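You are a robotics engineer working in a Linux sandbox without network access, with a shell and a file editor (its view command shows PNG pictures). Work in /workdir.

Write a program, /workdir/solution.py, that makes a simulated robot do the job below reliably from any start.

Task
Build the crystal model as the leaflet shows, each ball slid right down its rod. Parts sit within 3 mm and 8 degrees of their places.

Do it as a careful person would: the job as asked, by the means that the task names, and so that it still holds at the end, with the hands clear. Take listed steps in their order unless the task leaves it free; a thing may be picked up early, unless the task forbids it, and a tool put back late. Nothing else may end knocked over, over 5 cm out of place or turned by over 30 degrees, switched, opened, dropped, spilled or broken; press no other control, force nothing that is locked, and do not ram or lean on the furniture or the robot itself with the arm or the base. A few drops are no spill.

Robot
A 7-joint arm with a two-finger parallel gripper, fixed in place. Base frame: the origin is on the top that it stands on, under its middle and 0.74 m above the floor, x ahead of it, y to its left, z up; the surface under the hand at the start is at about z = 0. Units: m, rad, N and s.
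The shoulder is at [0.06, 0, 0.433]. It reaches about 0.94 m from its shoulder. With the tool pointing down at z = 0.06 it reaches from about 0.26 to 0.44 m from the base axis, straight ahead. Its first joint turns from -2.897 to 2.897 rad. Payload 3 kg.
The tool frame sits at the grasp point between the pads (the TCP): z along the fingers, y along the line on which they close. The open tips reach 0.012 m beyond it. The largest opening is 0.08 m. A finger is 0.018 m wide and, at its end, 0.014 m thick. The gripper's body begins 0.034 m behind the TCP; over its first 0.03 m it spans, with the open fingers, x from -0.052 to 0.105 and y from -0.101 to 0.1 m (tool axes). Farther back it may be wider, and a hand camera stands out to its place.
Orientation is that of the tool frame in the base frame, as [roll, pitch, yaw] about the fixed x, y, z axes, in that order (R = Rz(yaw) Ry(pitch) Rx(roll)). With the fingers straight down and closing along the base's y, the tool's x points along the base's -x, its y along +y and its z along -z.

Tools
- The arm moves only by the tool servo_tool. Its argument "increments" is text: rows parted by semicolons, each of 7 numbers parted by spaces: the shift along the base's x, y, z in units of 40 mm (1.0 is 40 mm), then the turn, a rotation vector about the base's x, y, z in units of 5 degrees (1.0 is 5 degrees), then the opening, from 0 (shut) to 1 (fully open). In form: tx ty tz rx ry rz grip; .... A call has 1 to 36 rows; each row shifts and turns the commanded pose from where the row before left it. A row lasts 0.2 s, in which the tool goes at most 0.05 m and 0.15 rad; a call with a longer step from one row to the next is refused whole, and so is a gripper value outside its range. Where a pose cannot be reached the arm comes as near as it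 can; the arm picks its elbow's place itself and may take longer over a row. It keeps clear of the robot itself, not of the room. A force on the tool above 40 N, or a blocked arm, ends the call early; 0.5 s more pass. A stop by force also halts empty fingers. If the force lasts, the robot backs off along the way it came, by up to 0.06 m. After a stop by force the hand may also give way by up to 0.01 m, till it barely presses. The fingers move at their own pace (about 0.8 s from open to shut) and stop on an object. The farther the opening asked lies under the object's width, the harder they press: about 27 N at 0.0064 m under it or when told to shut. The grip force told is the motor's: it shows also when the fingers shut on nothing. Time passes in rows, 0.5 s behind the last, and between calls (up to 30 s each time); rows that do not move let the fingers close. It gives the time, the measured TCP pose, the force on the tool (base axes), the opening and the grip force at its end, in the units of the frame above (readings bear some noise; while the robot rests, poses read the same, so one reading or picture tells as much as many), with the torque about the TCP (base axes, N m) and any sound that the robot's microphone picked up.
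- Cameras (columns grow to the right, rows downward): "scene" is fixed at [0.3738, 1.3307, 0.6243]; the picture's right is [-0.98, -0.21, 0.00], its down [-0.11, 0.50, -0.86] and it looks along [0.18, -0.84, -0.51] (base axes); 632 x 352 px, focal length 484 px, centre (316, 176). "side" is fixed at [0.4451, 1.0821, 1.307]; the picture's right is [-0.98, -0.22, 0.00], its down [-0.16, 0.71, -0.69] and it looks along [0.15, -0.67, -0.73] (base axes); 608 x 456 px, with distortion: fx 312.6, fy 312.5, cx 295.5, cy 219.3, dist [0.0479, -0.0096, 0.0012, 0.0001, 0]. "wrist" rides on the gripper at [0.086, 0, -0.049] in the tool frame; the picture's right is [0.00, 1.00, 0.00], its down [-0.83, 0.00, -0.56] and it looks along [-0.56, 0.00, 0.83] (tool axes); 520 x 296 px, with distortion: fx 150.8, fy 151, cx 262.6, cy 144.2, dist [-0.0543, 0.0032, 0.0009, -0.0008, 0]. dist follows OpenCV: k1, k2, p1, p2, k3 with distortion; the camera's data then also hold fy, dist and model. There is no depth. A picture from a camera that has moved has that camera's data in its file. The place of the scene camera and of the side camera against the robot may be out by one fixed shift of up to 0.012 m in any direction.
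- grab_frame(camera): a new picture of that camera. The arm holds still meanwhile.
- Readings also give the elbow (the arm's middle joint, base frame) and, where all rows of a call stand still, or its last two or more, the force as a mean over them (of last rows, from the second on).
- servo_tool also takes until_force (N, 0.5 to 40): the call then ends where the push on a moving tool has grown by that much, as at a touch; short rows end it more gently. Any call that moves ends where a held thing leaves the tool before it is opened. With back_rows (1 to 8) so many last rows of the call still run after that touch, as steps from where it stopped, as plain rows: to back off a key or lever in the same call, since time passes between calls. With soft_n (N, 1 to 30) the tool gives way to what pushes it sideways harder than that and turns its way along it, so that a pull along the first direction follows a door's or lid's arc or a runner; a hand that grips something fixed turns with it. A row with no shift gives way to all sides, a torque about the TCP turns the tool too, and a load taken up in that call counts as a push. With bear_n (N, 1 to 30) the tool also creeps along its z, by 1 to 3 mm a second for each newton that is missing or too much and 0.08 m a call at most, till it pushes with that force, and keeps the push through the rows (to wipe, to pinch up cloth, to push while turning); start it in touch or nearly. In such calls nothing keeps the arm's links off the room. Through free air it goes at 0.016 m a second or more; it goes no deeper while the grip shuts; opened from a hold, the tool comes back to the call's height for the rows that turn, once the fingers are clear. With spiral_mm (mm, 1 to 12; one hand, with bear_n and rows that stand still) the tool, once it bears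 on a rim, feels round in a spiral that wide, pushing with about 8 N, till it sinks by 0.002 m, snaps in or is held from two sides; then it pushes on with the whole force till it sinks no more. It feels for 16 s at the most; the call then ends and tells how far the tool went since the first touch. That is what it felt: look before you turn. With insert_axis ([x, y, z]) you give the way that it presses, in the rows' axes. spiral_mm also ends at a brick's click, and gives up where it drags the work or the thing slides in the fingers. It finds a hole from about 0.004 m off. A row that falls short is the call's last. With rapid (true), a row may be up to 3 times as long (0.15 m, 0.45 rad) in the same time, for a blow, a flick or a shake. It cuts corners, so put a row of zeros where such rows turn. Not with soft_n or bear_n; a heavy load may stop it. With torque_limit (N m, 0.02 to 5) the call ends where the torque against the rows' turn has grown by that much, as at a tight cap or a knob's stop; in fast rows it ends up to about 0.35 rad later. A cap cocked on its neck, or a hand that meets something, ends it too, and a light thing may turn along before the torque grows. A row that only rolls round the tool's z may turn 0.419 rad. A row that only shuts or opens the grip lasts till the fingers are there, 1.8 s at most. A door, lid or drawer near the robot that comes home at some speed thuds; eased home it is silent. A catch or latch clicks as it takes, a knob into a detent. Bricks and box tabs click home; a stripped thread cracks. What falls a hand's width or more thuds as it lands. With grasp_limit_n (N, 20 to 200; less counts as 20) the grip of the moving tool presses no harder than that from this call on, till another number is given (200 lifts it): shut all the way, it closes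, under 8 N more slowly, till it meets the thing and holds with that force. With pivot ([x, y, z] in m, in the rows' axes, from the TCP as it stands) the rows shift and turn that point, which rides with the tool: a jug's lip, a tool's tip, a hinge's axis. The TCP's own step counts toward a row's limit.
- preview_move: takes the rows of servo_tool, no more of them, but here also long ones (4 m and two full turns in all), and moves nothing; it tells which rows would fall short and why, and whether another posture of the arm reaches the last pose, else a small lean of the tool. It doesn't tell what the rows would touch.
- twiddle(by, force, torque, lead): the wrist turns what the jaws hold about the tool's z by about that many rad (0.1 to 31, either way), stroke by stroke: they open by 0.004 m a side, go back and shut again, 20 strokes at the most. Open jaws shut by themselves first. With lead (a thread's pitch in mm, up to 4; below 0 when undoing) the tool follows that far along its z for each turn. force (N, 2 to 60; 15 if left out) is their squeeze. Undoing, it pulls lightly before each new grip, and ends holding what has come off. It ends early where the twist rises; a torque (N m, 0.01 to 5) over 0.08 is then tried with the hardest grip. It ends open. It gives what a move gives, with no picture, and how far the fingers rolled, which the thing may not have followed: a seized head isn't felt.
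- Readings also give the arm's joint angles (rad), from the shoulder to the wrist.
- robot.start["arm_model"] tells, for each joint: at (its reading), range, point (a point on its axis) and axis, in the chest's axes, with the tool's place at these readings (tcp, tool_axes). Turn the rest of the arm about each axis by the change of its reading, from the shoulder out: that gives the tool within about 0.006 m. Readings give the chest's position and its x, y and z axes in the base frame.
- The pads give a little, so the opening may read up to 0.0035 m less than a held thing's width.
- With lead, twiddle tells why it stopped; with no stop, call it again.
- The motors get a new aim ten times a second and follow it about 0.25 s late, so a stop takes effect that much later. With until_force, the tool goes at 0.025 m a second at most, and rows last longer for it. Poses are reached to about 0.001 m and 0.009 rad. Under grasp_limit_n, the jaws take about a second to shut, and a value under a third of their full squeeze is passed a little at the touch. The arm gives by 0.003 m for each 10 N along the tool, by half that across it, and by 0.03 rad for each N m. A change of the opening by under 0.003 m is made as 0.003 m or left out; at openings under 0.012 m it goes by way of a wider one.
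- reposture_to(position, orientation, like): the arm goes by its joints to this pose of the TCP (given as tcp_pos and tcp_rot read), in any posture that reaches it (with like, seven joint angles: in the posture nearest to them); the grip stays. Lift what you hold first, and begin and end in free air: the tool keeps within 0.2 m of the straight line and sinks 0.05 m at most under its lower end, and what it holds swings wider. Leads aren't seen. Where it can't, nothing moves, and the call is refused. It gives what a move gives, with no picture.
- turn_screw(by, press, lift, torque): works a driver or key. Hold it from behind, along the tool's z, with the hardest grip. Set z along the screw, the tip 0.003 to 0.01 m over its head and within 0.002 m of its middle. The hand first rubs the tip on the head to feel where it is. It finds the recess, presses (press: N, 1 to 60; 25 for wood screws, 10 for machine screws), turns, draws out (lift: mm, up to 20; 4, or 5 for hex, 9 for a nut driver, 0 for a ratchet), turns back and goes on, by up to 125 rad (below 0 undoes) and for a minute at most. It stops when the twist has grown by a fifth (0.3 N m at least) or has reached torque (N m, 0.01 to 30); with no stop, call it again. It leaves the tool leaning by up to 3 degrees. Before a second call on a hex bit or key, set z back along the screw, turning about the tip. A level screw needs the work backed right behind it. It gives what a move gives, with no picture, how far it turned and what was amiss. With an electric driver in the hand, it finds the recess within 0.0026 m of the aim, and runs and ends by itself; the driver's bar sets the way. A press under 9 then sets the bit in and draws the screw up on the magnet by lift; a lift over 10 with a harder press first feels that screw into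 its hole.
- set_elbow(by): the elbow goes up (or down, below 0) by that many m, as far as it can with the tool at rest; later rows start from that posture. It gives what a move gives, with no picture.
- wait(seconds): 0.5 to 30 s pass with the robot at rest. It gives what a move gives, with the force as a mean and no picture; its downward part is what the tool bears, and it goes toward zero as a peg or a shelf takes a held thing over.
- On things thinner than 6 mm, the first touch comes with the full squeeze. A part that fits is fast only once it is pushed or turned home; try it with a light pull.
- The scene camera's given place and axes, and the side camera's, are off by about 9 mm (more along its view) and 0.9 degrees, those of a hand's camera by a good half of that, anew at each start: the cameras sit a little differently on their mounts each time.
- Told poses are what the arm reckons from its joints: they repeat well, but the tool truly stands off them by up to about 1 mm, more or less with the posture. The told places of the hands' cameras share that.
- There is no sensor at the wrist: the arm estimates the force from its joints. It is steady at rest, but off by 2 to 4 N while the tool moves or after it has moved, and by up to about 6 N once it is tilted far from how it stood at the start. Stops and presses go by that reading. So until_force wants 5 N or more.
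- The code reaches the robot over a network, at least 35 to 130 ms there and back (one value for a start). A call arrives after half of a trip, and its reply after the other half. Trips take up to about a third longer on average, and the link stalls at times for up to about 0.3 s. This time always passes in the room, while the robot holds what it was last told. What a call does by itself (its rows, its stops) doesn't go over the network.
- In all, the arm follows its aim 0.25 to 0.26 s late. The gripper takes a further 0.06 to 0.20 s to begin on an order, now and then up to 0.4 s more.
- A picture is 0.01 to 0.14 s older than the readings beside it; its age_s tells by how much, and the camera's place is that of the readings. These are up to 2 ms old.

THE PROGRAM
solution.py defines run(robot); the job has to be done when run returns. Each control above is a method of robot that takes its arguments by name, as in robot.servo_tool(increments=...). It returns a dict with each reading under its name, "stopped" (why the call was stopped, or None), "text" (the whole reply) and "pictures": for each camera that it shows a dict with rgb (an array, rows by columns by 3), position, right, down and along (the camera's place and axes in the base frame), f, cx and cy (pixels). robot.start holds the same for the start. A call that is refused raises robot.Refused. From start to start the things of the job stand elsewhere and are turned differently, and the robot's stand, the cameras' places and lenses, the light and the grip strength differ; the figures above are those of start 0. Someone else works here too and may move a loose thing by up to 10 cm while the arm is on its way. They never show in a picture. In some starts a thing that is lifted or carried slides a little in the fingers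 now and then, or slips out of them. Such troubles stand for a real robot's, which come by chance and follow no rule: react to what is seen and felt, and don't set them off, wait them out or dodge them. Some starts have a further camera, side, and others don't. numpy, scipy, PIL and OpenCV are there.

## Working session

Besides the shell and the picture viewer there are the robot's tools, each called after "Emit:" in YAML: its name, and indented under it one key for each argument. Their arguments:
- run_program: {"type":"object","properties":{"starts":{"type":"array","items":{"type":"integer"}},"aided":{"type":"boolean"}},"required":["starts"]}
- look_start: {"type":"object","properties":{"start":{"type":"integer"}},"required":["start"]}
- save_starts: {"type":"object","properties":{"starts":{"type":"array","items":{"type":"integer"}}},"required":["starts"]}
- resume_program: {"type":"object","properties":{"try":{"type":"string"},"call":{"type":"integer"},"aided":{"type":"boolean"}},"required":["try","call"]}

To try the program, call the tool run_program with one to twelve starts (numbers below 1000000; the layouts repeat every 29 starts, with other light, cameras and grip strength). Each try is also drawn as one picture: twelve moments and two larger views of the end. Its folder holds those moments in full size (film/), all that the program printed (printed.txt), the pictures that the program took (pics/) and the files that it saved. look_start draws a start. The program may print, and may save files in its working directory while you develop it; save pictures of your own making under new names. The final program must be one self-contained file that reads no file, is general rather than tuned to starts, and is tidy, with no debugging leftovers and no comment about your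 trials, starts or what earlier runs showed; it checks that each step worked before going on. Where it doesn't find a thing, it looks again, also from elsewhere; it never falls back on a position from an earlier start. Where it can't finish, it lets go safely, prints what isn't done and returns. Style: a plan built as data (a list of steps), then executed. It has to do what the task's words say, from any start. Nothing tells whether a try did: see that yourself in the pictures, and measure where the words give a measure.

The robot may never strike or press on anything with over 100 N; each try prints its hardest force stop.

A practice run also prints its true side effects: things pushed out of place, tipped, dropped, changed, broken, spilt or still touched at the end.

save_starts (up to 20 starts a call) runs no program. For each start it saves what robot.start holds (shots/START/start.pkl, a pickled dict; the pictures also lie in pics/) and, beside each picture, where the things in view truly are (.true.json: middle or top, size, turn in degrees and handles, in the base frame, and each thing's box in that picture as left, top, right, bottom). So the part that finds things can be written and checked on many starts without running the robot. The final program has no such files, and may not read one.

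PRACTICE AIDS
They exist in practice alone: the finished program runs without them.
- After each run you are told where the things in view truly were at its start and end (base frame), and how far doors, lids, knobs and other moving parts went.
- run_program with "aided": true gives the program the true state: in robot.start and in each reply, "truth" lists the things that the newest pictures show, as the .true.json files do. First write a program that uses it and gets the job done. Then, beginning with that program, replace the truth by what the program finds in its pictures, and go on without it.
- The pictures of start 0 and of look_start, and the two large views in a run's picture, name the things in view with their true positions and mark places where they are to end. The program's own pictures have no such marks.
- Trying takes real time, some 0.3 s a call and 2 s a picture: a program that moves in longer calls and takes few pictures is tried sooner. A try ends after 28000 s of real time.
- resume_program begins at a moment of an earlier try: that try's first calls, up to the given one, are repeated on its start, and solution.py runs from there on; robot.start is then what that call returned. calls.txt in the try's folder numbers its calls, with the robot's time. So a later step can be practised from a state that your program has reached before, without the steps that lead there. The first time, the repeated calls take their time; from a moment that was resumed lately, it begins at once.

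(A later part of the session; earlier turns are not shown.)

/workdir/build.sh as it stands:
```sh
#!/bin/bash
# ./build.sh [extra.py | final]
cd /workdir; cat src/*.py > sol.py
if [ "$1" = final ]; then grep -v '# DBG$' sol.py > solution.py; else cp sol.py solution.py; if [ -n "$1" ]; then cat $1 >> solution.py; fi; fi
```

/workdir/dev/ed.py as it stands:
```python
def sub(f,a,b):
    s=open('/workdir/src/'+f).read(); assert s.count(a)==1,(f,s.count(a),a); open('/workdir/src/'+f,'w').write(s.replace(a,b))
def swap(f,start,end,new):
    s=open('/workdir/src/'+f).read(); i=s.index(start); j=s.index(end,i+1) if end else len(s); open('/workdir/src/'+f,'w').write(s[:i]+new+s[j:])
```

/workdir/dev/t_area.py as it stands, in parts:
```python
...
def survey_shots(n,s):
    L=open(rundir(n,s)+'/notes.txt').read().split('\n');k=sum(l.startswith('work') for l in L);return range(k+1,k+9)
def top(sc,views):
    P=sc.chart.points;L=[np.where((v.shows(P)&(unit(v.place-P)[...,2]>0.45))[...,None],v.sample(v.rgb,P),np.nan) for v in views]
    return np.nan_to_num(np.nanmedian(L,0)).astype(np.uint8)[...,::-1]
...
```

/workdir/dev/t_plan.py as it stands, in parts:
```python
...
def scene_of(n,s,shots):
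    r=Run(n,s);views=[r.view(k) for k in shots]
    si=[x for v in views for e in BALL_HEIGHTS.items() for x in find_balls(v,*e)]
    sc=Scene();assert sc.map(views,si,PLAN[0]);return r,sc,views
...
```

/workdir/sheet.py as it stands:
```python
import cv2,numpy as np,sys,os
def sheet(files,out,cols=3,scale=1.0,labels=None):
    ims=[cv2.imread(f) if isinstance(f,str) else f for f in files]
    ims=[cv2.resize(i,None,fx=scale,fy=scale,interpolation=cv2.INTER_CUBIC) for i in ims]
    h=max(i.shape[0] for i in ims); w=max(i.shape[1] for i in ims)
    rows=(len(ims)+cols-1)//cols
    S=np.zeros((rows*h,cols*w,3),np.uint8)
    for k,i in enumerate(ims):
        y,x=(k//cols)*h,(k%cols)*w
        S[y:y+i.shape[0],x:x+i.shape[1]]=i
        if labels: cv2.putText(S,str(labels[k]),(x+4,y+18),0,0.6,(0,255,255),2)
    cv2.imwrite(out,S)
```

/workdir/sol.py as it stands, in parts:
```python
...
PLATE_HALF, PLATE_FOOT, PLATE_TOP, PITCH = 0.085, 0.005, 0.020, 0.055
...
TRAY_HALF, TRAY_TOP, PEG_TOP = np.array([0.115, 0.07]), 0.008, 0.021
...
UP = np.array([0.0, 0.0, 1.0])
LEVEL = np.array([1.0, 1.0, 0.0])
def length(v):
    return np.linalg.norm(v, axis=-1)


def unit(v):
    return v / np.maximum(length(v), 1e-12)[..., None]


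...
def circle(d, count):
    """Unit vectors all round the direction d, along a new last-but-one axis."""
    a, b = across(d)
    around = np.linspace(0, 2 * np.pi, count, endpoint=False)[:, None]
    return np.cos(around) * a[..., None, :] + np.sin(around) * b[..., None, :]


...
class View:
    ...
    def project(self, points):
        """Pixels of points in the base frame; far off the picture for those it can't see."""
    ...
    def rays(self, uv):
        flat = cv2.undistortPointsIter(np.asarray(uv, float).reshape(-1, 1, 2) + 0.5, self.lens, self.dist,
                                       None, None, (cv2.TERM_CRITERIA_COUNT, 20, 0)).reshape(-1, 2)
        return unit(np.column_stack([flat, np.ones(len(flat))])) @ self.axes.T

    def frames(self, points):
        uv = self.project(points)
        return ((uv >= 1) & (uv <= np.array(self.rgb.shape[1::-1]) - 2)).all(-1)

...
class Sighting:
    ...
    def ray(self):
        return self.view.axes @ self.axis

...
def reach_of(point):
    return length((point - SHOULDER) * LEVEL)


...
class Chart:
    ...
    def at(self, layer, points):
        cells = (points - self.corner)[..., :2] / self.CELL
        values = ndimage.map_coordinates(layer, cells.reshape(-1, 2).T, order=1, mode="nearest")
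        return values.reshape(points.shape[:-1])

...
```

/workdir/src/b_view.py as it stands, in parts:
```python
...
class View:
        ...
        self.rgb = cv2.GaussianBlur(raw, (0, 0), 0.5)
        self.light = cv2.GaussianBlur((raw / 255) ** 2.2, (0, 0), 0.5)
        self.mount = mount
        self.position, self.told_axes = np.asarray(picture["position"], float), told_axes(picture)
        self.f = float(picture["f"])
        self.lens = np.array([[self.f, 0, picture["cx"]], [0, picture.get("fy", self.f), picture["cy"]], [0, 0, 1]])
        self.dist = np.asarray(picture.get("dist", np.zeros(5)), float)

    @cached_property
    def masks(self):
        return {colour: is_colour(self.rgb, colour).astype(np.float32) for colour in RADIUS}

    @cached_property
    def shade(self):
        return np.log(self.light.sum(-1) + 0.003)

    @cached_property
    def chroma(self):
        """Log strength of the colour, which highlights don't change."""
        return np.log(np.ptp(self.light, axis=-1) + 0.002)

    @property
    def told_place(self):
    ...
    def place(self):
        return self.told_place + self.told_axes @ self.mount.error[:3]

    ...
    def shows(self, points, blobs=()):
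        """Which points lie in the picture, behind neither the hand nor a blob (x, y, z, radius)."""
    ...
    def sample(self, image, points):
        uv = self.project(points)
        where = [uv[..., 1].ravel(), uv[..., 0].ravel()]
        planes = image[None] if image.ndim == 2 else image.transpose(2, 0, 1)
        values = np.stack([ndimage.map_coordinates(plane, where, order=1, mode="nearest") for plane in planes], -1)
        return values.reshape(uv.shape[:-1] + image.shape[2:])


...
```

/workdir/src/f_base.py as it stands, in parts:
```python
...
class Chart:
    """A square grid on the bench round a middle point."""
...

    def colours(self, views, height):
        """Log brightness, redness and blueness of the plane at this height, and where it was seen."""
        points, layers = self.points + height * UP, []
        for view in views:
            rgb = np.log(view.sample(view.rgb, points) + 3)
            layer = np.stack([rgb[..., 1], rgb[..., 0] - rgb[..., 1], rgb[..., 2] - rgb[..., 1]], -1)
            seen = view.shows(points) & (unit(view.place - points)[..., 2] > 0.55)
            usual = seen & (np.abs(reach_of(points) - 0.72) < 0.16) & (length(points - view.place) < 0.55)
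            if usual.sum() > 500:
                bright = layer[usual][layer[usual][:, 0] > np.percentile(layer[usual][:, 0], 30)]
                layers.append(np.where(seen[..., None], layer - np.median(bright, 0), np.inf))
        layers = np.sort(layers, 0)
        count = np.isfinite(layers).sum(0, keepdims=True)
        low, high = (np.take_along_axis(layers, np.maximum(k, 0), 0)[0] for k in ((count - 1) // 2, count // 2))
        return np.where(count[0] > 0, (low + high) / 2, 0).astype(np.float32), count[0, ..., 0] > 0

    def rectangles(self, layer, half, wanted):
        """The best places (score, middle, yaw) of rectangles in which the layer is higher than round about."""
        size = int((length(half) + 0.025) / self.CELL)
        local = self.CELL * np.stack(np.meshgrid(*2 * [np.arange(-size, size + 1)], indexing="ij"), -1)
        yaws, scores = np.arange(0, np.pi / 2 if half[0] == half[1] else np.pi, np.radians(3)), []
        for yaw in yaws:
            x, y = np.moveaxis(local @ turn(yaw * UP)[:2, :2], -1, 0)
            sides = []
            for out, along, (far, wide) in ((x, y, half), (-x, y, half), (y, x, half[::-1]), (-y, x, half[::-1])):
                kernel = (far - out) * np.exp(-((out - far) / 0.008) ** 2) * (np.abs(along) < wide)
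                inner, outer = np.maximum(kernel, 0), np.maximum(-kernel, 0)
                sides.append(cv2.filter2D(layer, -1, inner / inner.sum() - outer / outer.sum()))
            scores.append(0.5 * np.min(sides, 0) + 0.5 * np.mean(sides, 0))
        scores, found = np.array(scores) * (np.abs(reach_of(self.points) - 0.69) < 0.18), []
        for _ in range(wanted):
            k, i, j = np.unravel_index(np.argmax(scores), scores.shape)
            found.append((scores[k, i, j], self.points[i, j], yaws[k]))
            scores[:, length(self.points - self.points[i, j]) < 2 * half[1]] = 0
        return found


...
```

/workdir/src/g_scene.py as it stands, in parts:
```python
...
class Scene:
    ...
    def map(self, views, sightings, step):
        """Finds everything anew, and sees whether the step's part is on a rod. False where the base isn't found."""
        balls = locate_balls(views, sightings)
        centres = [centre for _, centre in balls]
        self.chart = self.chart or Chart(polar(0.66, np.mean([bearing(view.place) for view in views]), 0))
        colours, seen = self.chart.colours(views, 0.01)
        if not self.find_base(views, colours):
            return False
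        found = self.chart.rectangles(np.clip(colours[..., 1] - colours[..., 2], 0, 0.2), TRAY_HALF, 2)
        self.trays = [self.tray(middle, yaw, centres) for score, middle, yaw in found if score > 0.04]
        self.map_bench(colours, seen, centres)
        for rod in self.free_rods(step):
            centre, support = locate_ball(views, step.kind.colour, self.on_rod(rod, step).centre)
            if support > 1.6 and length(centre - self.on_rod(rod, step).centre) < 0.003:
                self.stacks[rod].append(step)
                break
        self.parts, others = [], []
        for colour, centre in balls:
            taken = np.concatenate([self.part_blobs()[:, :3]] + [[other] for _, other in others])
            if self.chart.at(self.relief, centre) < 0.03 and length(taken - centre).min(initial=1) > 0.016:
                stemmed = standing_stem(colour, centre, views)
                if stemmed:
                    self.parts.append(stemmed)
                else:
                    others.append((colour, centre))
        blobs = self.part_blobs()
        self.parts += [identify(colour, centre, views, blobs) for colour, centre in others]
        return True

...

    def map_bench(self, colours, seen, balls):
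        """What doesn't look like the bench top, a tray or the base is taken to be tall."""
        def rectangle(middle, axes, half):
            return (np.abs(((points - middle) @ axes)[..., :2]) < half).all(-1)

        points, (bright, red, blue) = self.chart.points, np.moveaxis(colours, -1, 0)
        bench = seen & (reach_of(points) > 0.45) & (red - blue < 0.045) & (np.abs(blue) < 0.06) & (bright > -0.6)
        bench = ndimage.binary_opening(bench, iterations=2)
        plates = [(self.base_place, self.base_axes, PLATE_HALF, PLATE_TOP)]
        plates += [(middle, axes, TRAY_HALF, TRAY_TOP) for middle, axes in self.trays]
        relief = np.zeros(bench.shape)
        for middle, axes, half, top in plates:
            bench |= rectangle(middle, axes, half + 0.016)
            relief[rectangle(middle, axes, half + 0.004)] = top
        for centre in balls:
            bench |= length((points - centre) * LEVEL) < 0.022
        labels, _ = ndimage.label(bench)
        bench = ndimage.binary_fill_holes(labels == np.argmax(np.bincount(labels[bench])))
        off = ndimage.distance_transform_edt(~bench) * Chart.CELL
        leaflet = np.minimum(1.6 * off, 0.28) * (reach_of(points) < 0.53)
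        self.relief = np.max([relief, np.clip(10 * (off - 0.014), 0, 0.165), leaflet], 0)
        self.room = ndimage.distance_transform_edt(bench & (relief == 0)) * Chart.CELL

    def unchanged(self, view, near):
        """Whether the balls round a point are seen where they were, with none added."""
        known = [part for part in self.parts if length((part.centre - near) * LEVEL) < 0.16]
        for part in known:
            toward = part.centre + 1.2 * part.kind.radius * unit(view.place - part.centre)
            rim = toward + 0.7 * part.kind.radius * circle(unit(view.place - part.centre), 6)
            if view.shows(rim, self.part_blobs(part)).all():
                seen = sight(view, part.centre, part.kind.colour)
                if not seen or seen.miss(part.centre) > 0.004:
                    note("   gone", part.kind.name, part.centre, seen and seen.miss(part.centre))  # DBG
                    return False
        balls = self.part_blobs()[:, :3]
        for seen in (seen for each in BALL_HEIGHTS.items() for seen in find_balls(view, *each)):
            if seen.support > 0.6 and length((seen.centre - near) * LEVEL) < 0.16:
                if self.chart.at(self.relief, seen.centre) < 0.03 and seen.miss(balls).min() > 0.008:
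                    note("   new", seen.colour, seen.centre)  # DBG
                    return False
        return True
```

```bash
cd /workdir && python - <<'EOF'
import sys;sys.path.insert(0,'dev')
from ed import *
swap('f_base.py','    def colours(self, views, height):','    def rectangles(','''    def tints(self, view, height):
        """Log brightness, redness and blueness of the plane at this height against the bench's; NaN where unseen."""
        points = self.points + height * UP
        rgb = np.log(view.sample(view.rgb, points) + 3)
        layer = np.stack([rgb[..., 1], rgb[..., 0] - rgb[..., 1], rgb[..., 2] - rgb[..., 1]], -1)
        seen = view.shows(points) & (unit(view.place - points)[..., 2] > 0.5)
        usual = layer[seen & (np.abs(reach_of(points) - 0.72) < 0.16) & (length(points - view.place) < 0.75)]
        if len(usual) < 500:
            return np.full_like(layer, np.nan)
        bench = np.median(usual[usual[:, 0] > np.percentile(usual[:, 0], 30)], 0)
        return np.where(seen[..., None], layer - bench, np.nan)

    def colours(self, views, height):
        """The median of the views' tints."""
        layers = np.sort([self.tints(view, height) for view in views], 0)
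        count = np.isfinite(layers).sum(0, keepdims=True)
        low, high = (np.take_along_axis(layers, np.maximum(k, 0), 0)[0] for k in ((count - 1) // 2, count // 2))
        return np.nan_to_num((low + high) / 2).astype(np.float32)

    def bare(self, view, seeds):
        """Where the view shows the bare bench: even patches of its colour that reach to the seeds."""
        bright, red, blue = np.moveaxis(np.nan_to_num(self.tints(view, 0.0), nan=-9), -1, 0)
        even = view.sample(view.slope, self.points) < 0.04
        labels, _ = ndimage.label(even & (red - blue < 0.05) & (np.abs(blue) < 0.07) & (bright > -0.7))
        seeded = np.bincount(labels[seeds], minlength=labels.max() + 1) > 30
        return ndimage.binary_dilation(seeded[labels] & (labels > 0), np.ones((3, 3)))

    def carve(self, views, grounds):
        """The height above which the air is free, since two views have seen the ground through it."""
        heights, tops = np.arange(0, 0.29, 0.008), np.zeros(self.points.shape[:2])
        for height in heights:
            through = 0
            for view, ground in zip(views, grounds):
                eye, gain = (view.place - self.corner)[1::-1] / self.CELL, 1 - height / view.place[2]
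                shrink = np.column_stack([gain * np.eye(2), (1 - gain) * eye])
                through = through + cv2.warpAffine(ground.astype(np.float32), shrink, ground.shape) * (gain > 0.1)
            tops[through < 1.5] = height + 0.008
        return tops

''')
sub('b_view.py','''    @cached_property
    def chroma(self):''','''    @cached_property
    def slope(self):
        smooth = cv2.GaussianBlur(np.log(self.rgb + 3), (0, 0), 0.7)
        return length(np.concatenate(np.gradient(smooth, axis=(0, 1)), -1)) / np.sqrt(3)

    @cached_property
    def chroma(self):''')
sub('g_scene.py','colours, seen = self.chart.colours(views, 0.01)','colours = self.chart.colours(views, 0.01)')
sub('g_scene.py','self.map_bench(colours, seen, centres)','self.map_bench(views, centres)')
swap('g_scene.py','    def map_bench(','    def unchanged(','''    def map_bench(self, views, balls):
        """Wherever the views haven't seen through to the bench, a tray or the base, something tall may stand."""
        def outside(middle, axes, half):
            return (np.abs(((points - middle) @ axes)[..., :2]) - half).max(-1)

        points = self.chart.points
        base = outside(self.base_place, self.base_axes, PLATE_HALF)
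        trays = np.min([outside(*tray, TRAY_HALF) for tray in self.trays] + [np.ones_like(base)], 0)
        known = (base < 0.025) | (trays < 0.014) | (length((points[:, :, None] - balls) * LEVEL).min(-1) < 0.02)
        bare = [self.chart.bare(view, (np.minimum(base, trays) < 0.04) & ~known) for view in views]
        tops = self.chart.carve(views, [(each | known) & view.shows(points) for each, view in zip(bare, views)])
        tops = np.minimum(tops, np.where(reach_of(points) < 0.53, 0.28, 0.165)) * ~known * (tops > 0.01)
        self.relief = np.max([tops, PLATE_TOP * (base < 0.004), TRAY_TOP * (trays < 0.004)], 0)
        self.room = ndimage.distance_transform_edt(self.relief == 0) * Chart.CELL

''')
EOF
./build.sh; sed -i 's/return range(k+1,k+9)/return range(k+1,k+(9 if n<18 else 12))/' dev/t_area.py
cat > dev/t_hull.py <<'EOF'
import sys,time;sys.path.insert(0,'/workdir/dev')
from t_area import *
import warnings;warnings.simplefilter('ignore')
ims=[];names=[]
for s in [int(a) for a in sys.argv[1:]]:
    t=time.time();r,sc,views=scene_of(18,s,survey_shots(18,s));print(s,round(time.time()-t,1),len(sc.parts),len(sc.trays),''.join(p.kind.name[0]+('' if p.upright else '?') for p in sc.parts))
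    h=cv2.applyColorMap((sc.relief/0.28*255).astype(np.uint8),cv2.COLORMAP_TURBO);h[sc.relief==0]=90
    for p in sc.parts: cv2.circle(h,tuple(((p.centre-sc.chart.corner)[1::-1]/0.004).round().astype(int).tolist()),3,(255,255,255),-1)
    ims+=[cv2.resize(np.ascontiguousarray(np.rot90(x,2))[20:300,20:300],None,fx=1.4,fy=1.4,interpolation=0) for x in (top(sc,views),h)];names+=[s,s]
sheet(ims,'/tmp/a.png',4,1.0,names)
EOF
python dev/t_hull.py 0 4 13 14 17 24
```

```text
Traceback (most recent call last):
  File "/workdir/dev/t_hull.py", line 6, in <module>
    t=time.time();r,sc,views=scene_of(18,s,survey_shots(18,s));print(s,round(time.time()-t,1),len(sc.parts),len(sc.trays),''.join(p.kind.name[0]+('' if p.upright else '?') for p in sc.parts))
                             ~~~~~~~~^^^^^^^^^^^^^^^^^^^^^^^^^
  File "/workdir/dev/t_plan.py", line 10, in scene_of
    sc=Scene();assert sc.map(views,si,PLAN[0]);return r,sc,views
                      ~~~~~~^^^^^^^^^^^^^^^^^^
AssertionError
```

View /tmp/a.png

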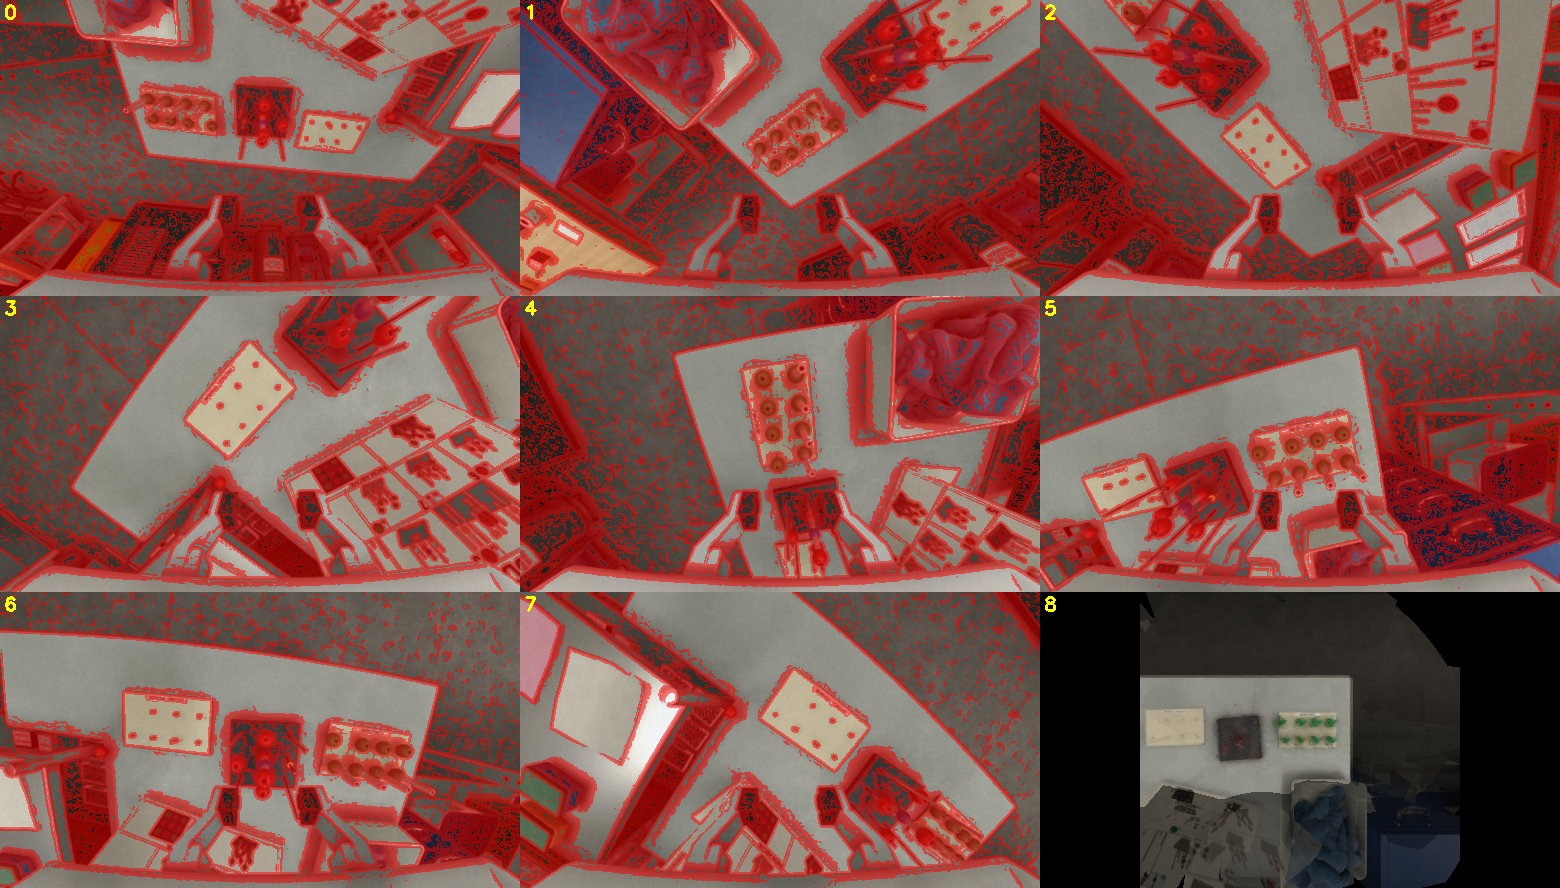

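```bash
cd /workdir && sed -i 's/^    sc=Scene();assert/    if not r.mount.error.any(): assert calibrate(r.mount,si)\n    sc=Scene();assert/' dev/t_plan.py && python dev/t_hull.py 0 4 13 14 17 24 && grep -c . runs/018_start17/notes.txt && grep -e work -e survey -e clue -e inspect runs/018_start17/notes.txt
```

```text
0 8.0 15 2 lllltrrrprrprpp
4 8.3 15 2 lllltrrrprprrpp
13 6.8 15 2 ltlllrprrrrrppp?
14 8.1 15 2 tllllrrrr?r?ppprp
17 6.7 14 2 llllrrprrpprpr?
24 7.6 15 2 tllllrrrprprppr?
26
work 0.364 [1.1944253449759912]
work 0.964 [1.1574921062047583, 0.5076848302894206]
   clue blue [0.3468 0.6573 0.0462] 0.661
  inspect two-stemmed blue ball [0.3471 0.6582 0.0502] [0. 0. 1.] true err [1.1 0.2 0.2] tilt 0 # 18
survey [ 0.0014  0.0036  0.0004 -0.0108  0.0054 -0.0024] [-0.     -0.0012  0.0001] llllrrprrpprpr?t 2 # 18
```

View /tmp/a.png

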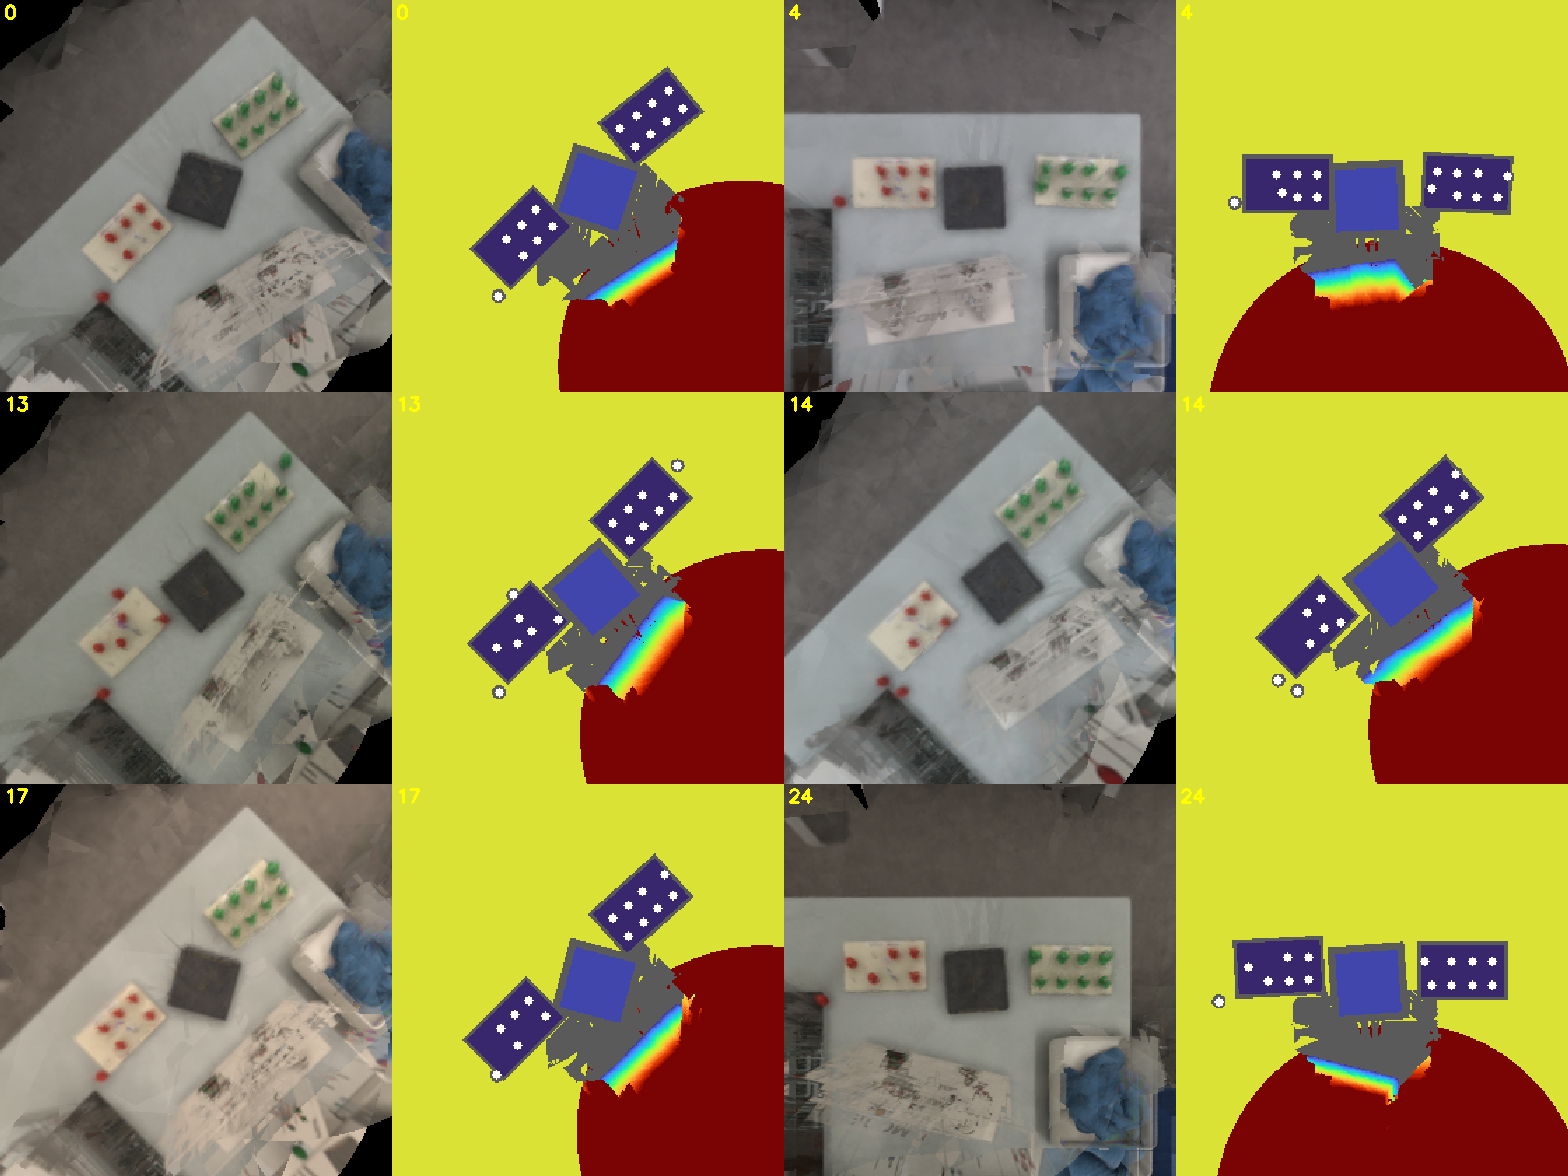

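```bash
cd /workdir && python - <<'EOF'
import sys;sys.path.insert(0,'dev')
from ed import *
swap('f_base.py','    def carve(','    def rectangles(','''    def carve(self, views, grounds):
        """For each cell, the lowest height through which two views have seen the ground."""
        tops = np.full(self.points.shape[:2], np.inf)
        for height in np.arange(0.264, -0.001, -0.004):
            through = 0
            for view, ground in zip(views, grounds):
                eye, gain = (view.place - self.corner)[1::-1] / self.CELL, 1 - height / view.place[2]
                shrink = np.column_stack([gain * np.eye(2), (1 - gain) * eye])
                through = through + cv2.warpAffine(ground.astype(np.float32), shrink, ground.shape) * (gain > 0.1)
            tops[through > 1.5] = height
        return tops

''')
EOF
./build.sh; python dev/t_hull.py 0 4 13 14 17 24
```

```text
0 8.2 15 2 lllltrrrprrprpp
4 7.9 15 2 lllltrrrprprrpp
13 7.0 15 2 ltlllrprrrrrppp?
14 8.6 15 2 tllllrrrr?r?ppprp
17 7.0 14 2 llllrrprrpprpr?
24 7.4 15 2 tllllrrrprprppr?
```

View /tmp/a.png

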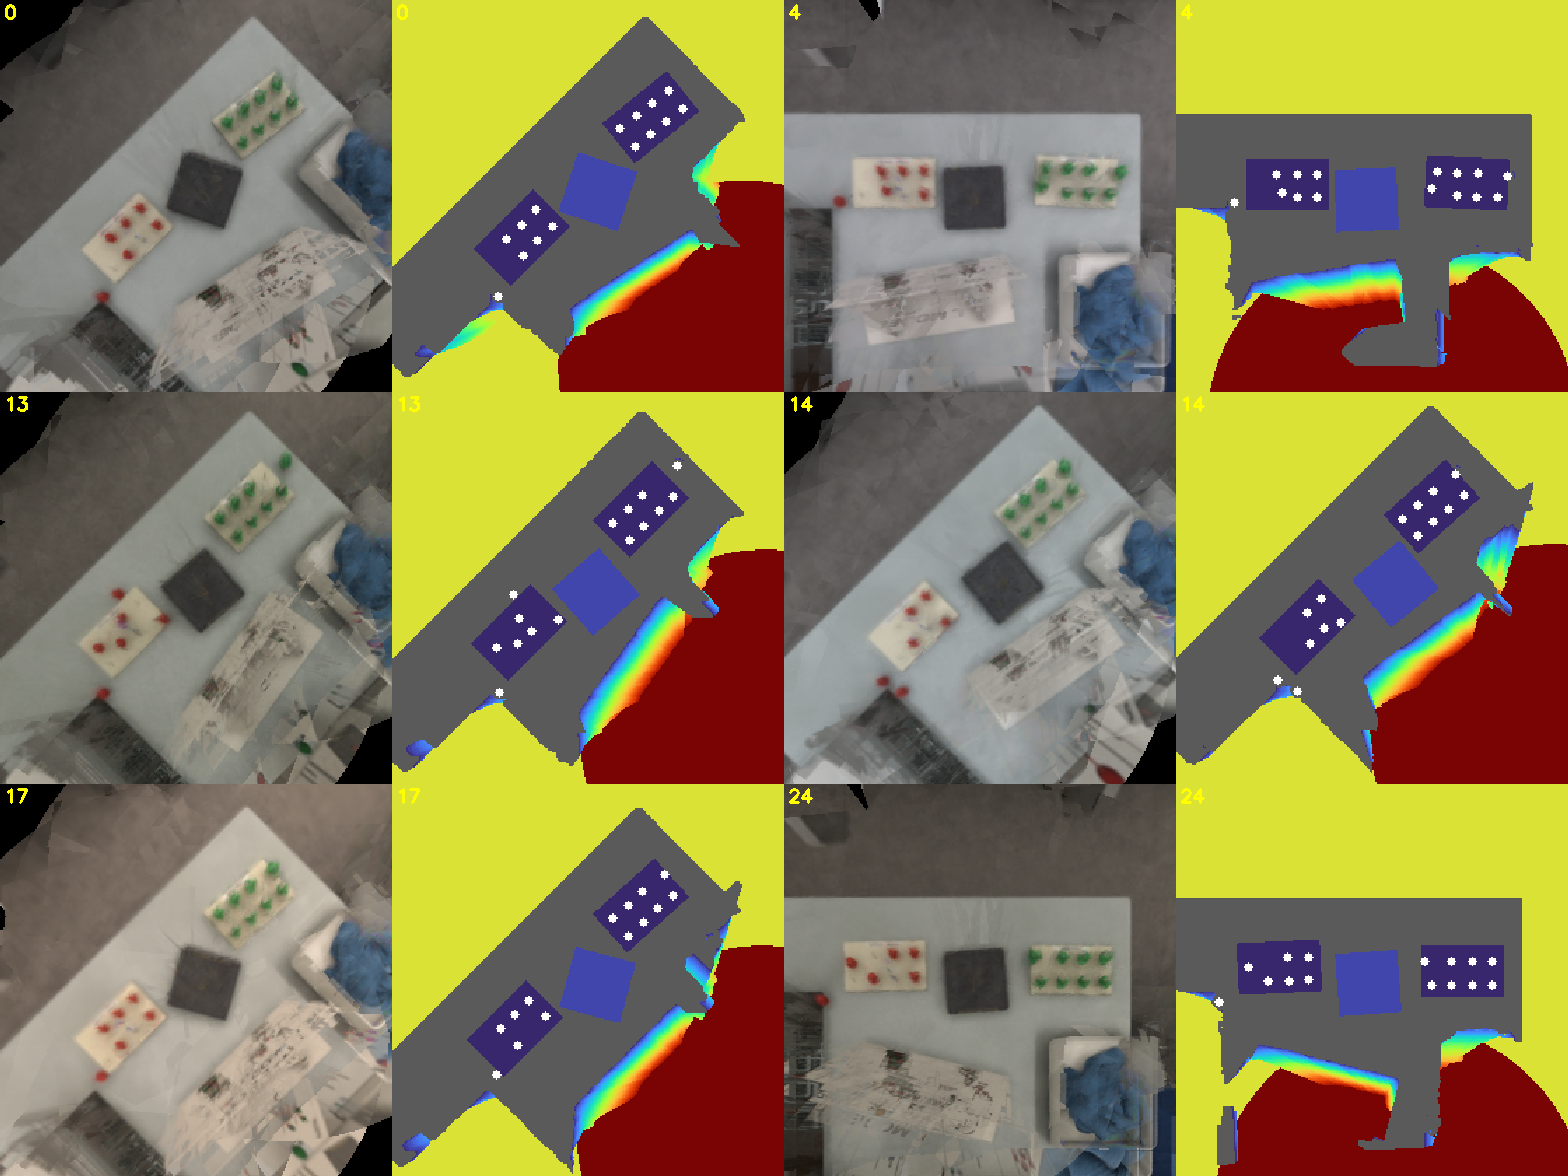

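```bash
cd /workdir && cat > dev/t_bare.py <<'EOF'
import sys,time;sys.path.insert(0,'/workdir/dev')
from t_area import *
s=int(sys.argv[1]);B=[]
old=Chart.bare
def bare(self,v,seeds):
    b=old(self,v,seeds);B.append(b);return b
Chart.bare=bare
r,sc,views=scene_of(18,s,survey_shots(18,s));ims=[]
for v,b in zip(views,B):
    H,W=v.rgb.shape[:2];uv=np.stack(np.meshgrid(np.arange(W),np.arange(H)),-1).reshape(-1,2);ray=v.rays(uv)
    P=v.place+ray*(-v.place[2]/np.minimum(ray[:,2:],-1e-3));m=sc.chart.at(b.astype(float),P).reshape(H,W)>0.5
    im=v.rgb[...,::-1].copy();im[m]*=[0.7,1.15,1.15];ims.append(np.clip(im,0,255).astype(np.uint8))
sheet(ims[2:],'/tmp/a.png',3,1.0,list(range(2,11)))
EOF
python dev/t_bare.py 14
```

```text
(no output)
```

View /tmp/a.png

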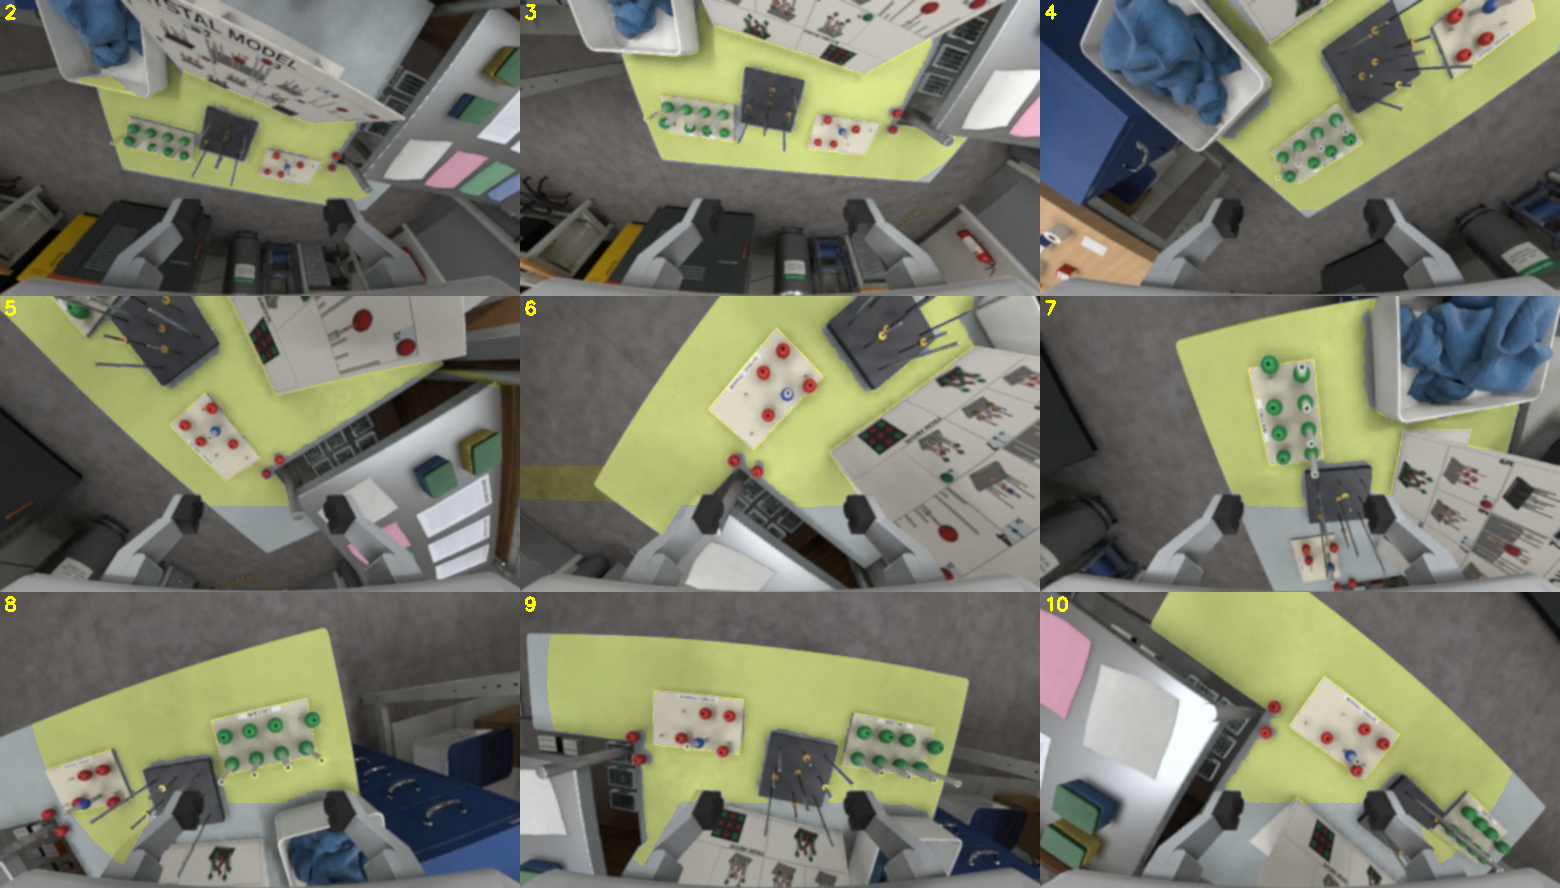

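```bash
cd /workdir && python - <<'EOF'
import sys;sys.path.insert(0,'dev')
from ed import *
sub('f_base.py','''        seeded = np.bincount(labels[seeds], minlength=labels.max() + 1) > 30
''','''        seeded = (np.bincount(labels.ravel(), seeds.ravel()) > 30) & (np.bincount(labels.ravel()) > 1000)
''')
sub('f_base.py','"""Where the view shows the bare bench: even patches of its colour','"""Where the view shows the bare bench: large, even patches of its colour')
swap('g_scene.py','        bare = [self.chart.bare(','        tops = np.minimum(tops','''        seeds = (np.minimum(base, trays) < 0.04) & ~known
        tops = self.chart.carve(views, [self.chart.bare(view, seeds) for view in views])
''')
EOF
./build.sh; python dev/t_hull.py 0 4 13 14 17 24 11 20; python - <<'EOF'
import cv2
im=cv2.imread('/tmp/a.png');w=im.shape[1]//4;h=im.shape[0]//4
T=[im[i*h:(i+1)*h,j*w:(j+1)*w] for i in range(4) for j in (1,3)]
import numpy as np
cv2.imwrite('/tmp/a.png',np.vstack([np.hstack(T[:4]),np.hstack(T[4:])]))
EOF
```

```text
0 8.1 15 2 lllltrrrprrprpp
4 8.1 15 2 lllltrrrprprrpp
13 7.1 15 2 ltlllrprrrrrppp?
14 7.4 15 2 tllllrrrr?r?ppprp
17 5.8 14 2 llllrrprrpprpr?
24 6.9 15 2 tllllrrrprprppr?
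11 7.0 15 2 lllltrpr?rrrrppp
20 6.1 15 2 lltllprrrrr?rppp
```

View /tmp/a.png

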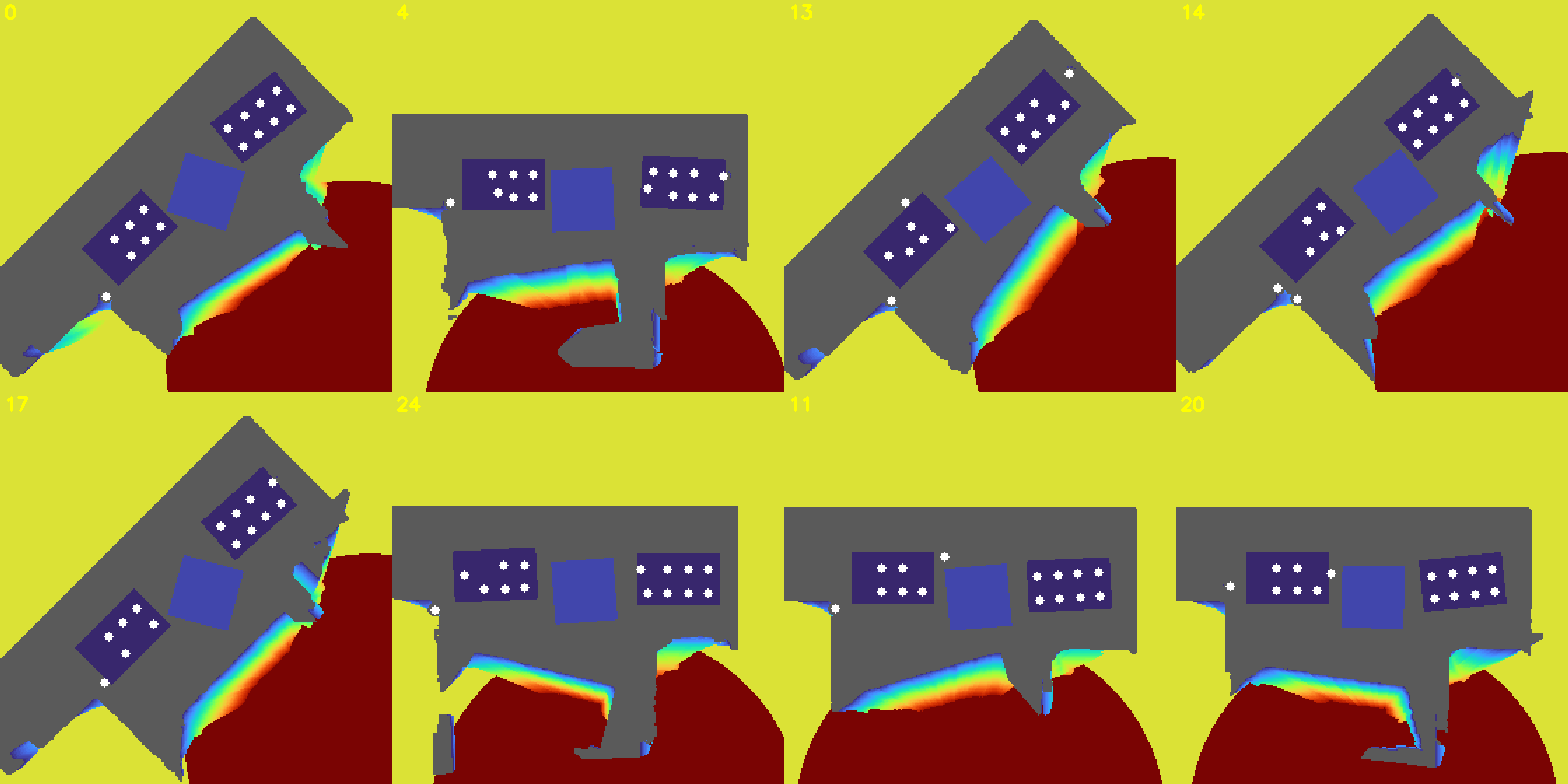

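```bash
cd /workdir && cat >> dev/t_bare.py <<'EOF'
if len(sys.argv)>2:
    c=np.array([float(x) for x in sys.argv[2].split(',')]+[0]);out=[cv2.resize(x[60:230,20:420],None,fx=1.9,fy=1.9) for x in ims[:2]]
    i,j=((c-sc.chart.corner)[:2]/0.004).astype(int);R=sc.relief[i-9:i+9,j-9:j+9]
    print((R*1000).astype(int))
    big=[]
    for v,im in list(zip(views,ims))[5:]:
        if v.frames(c):
            im=cv2.resize(im,None,fx=4,fy=4);u=((v.project(c+0.06*UP)+.5)*4).astype(int)
            for z in (0,0.05,0.1,0.15): cv2.circle(im,tuple(((v.project(c+z*UP)+.5)*4).astype(int).tolist()),3,(0,0,255),-1)
            im=cv2.copyMakeBorder(im,200,200,200,200,0);big.append(im[u[1]+200-161:u[1]+200+162,u[0]+10:u[0]+390])
    cv2.imwrite('/tmp/a.png',np.vstack([np.hstack(out),np.hstack((big*2)[:4])]))
EOF
python dev/t_bare.py 14 0.165,0.772
```

```text
[[165 165 165 165 165 165 165 165 165 165 165 165 165 165 165 165 165 165]
 [165 165 165 165 165 165 165 165 165 165 165 165 165 165 165 165 165 165]
 [165 165 165 165 165 165 165 165 165 165 165 165 165 165 165 165 165 163]
 [165 165 165 165 165 165 165 165 165 165 165 165 165 165 165 165 163 159]
 [165 165 165 165 165 165 165 165 165 165 165 165 165 165 165 163  71  51]
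 [165 165 165 165 165 165 165 165 165 165 165 165 165 165  63  47  43  35]
 [  0   0   0 165 165 165 165 165  59  55  55  51  47  39  31  27  23  19]
 [  0   0   0   0  63  59  55  51  47  47  43  39  35  31  27  23  19  19]
 [  0   0   0   0   0  55  51  47  47  43  39  35  31  31  27  23  19  11]
 [  0   0   0   0   0  51  51  47  43  39  35  31  31  27  23  19  11   0]
 [  0   0   0   0   0   0  47  43  39  35  31  31  27  23  19  15   0   0]
 [  0   0   0   0   0   0  47  43  39  35  31  31  27  23  19  11   0   0]
 [  0   0   0   0   0  51  47  43  39  35  31  31  27  23  15  11   0   0]
 [  0   0   0   0   0  51  47  43  39  35  31  31  27  23   0  11   0   0]
 [  0   0   0   0   0   0   0   0  43  39  35   0   0   0   0   0   0   0]
 [  0   0   0   0   0   0   0   0  47  43   0   0   0   0   0   0   0   0]
 [  0   0   0   0   0   0   0   0   0  47   0   0   0   0   0   0   0   0]
 [  0   0   0   0   0   0   0   0   0   0   0   0   0   0   0   0   0   0]]Traceback (most recent call last):
  File "/workdir/dev/t_bare.py", line 24, in <module>
    cv2.imwrite('/tmp/a.png',np.vstack([np.hstack(out),np.hstack((big*2)[:4])]))
                                                       ~~~~~~~~~^^^^^^^^^^^^^
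    return _nx.concatenate(arrs, 1, dtype=dtype, casting=casting)
           ~~~~~~~~~~~~~~~^^^^^^^^^^^^^^^^^^^^^^^^^^^^^^^^^^^^^^^
ValueError: all the input array dimensions except for the concatenation axis must match exactly, but along dimension 0, the array at index 0 has size 323 and the array at index 2 has size 318
```

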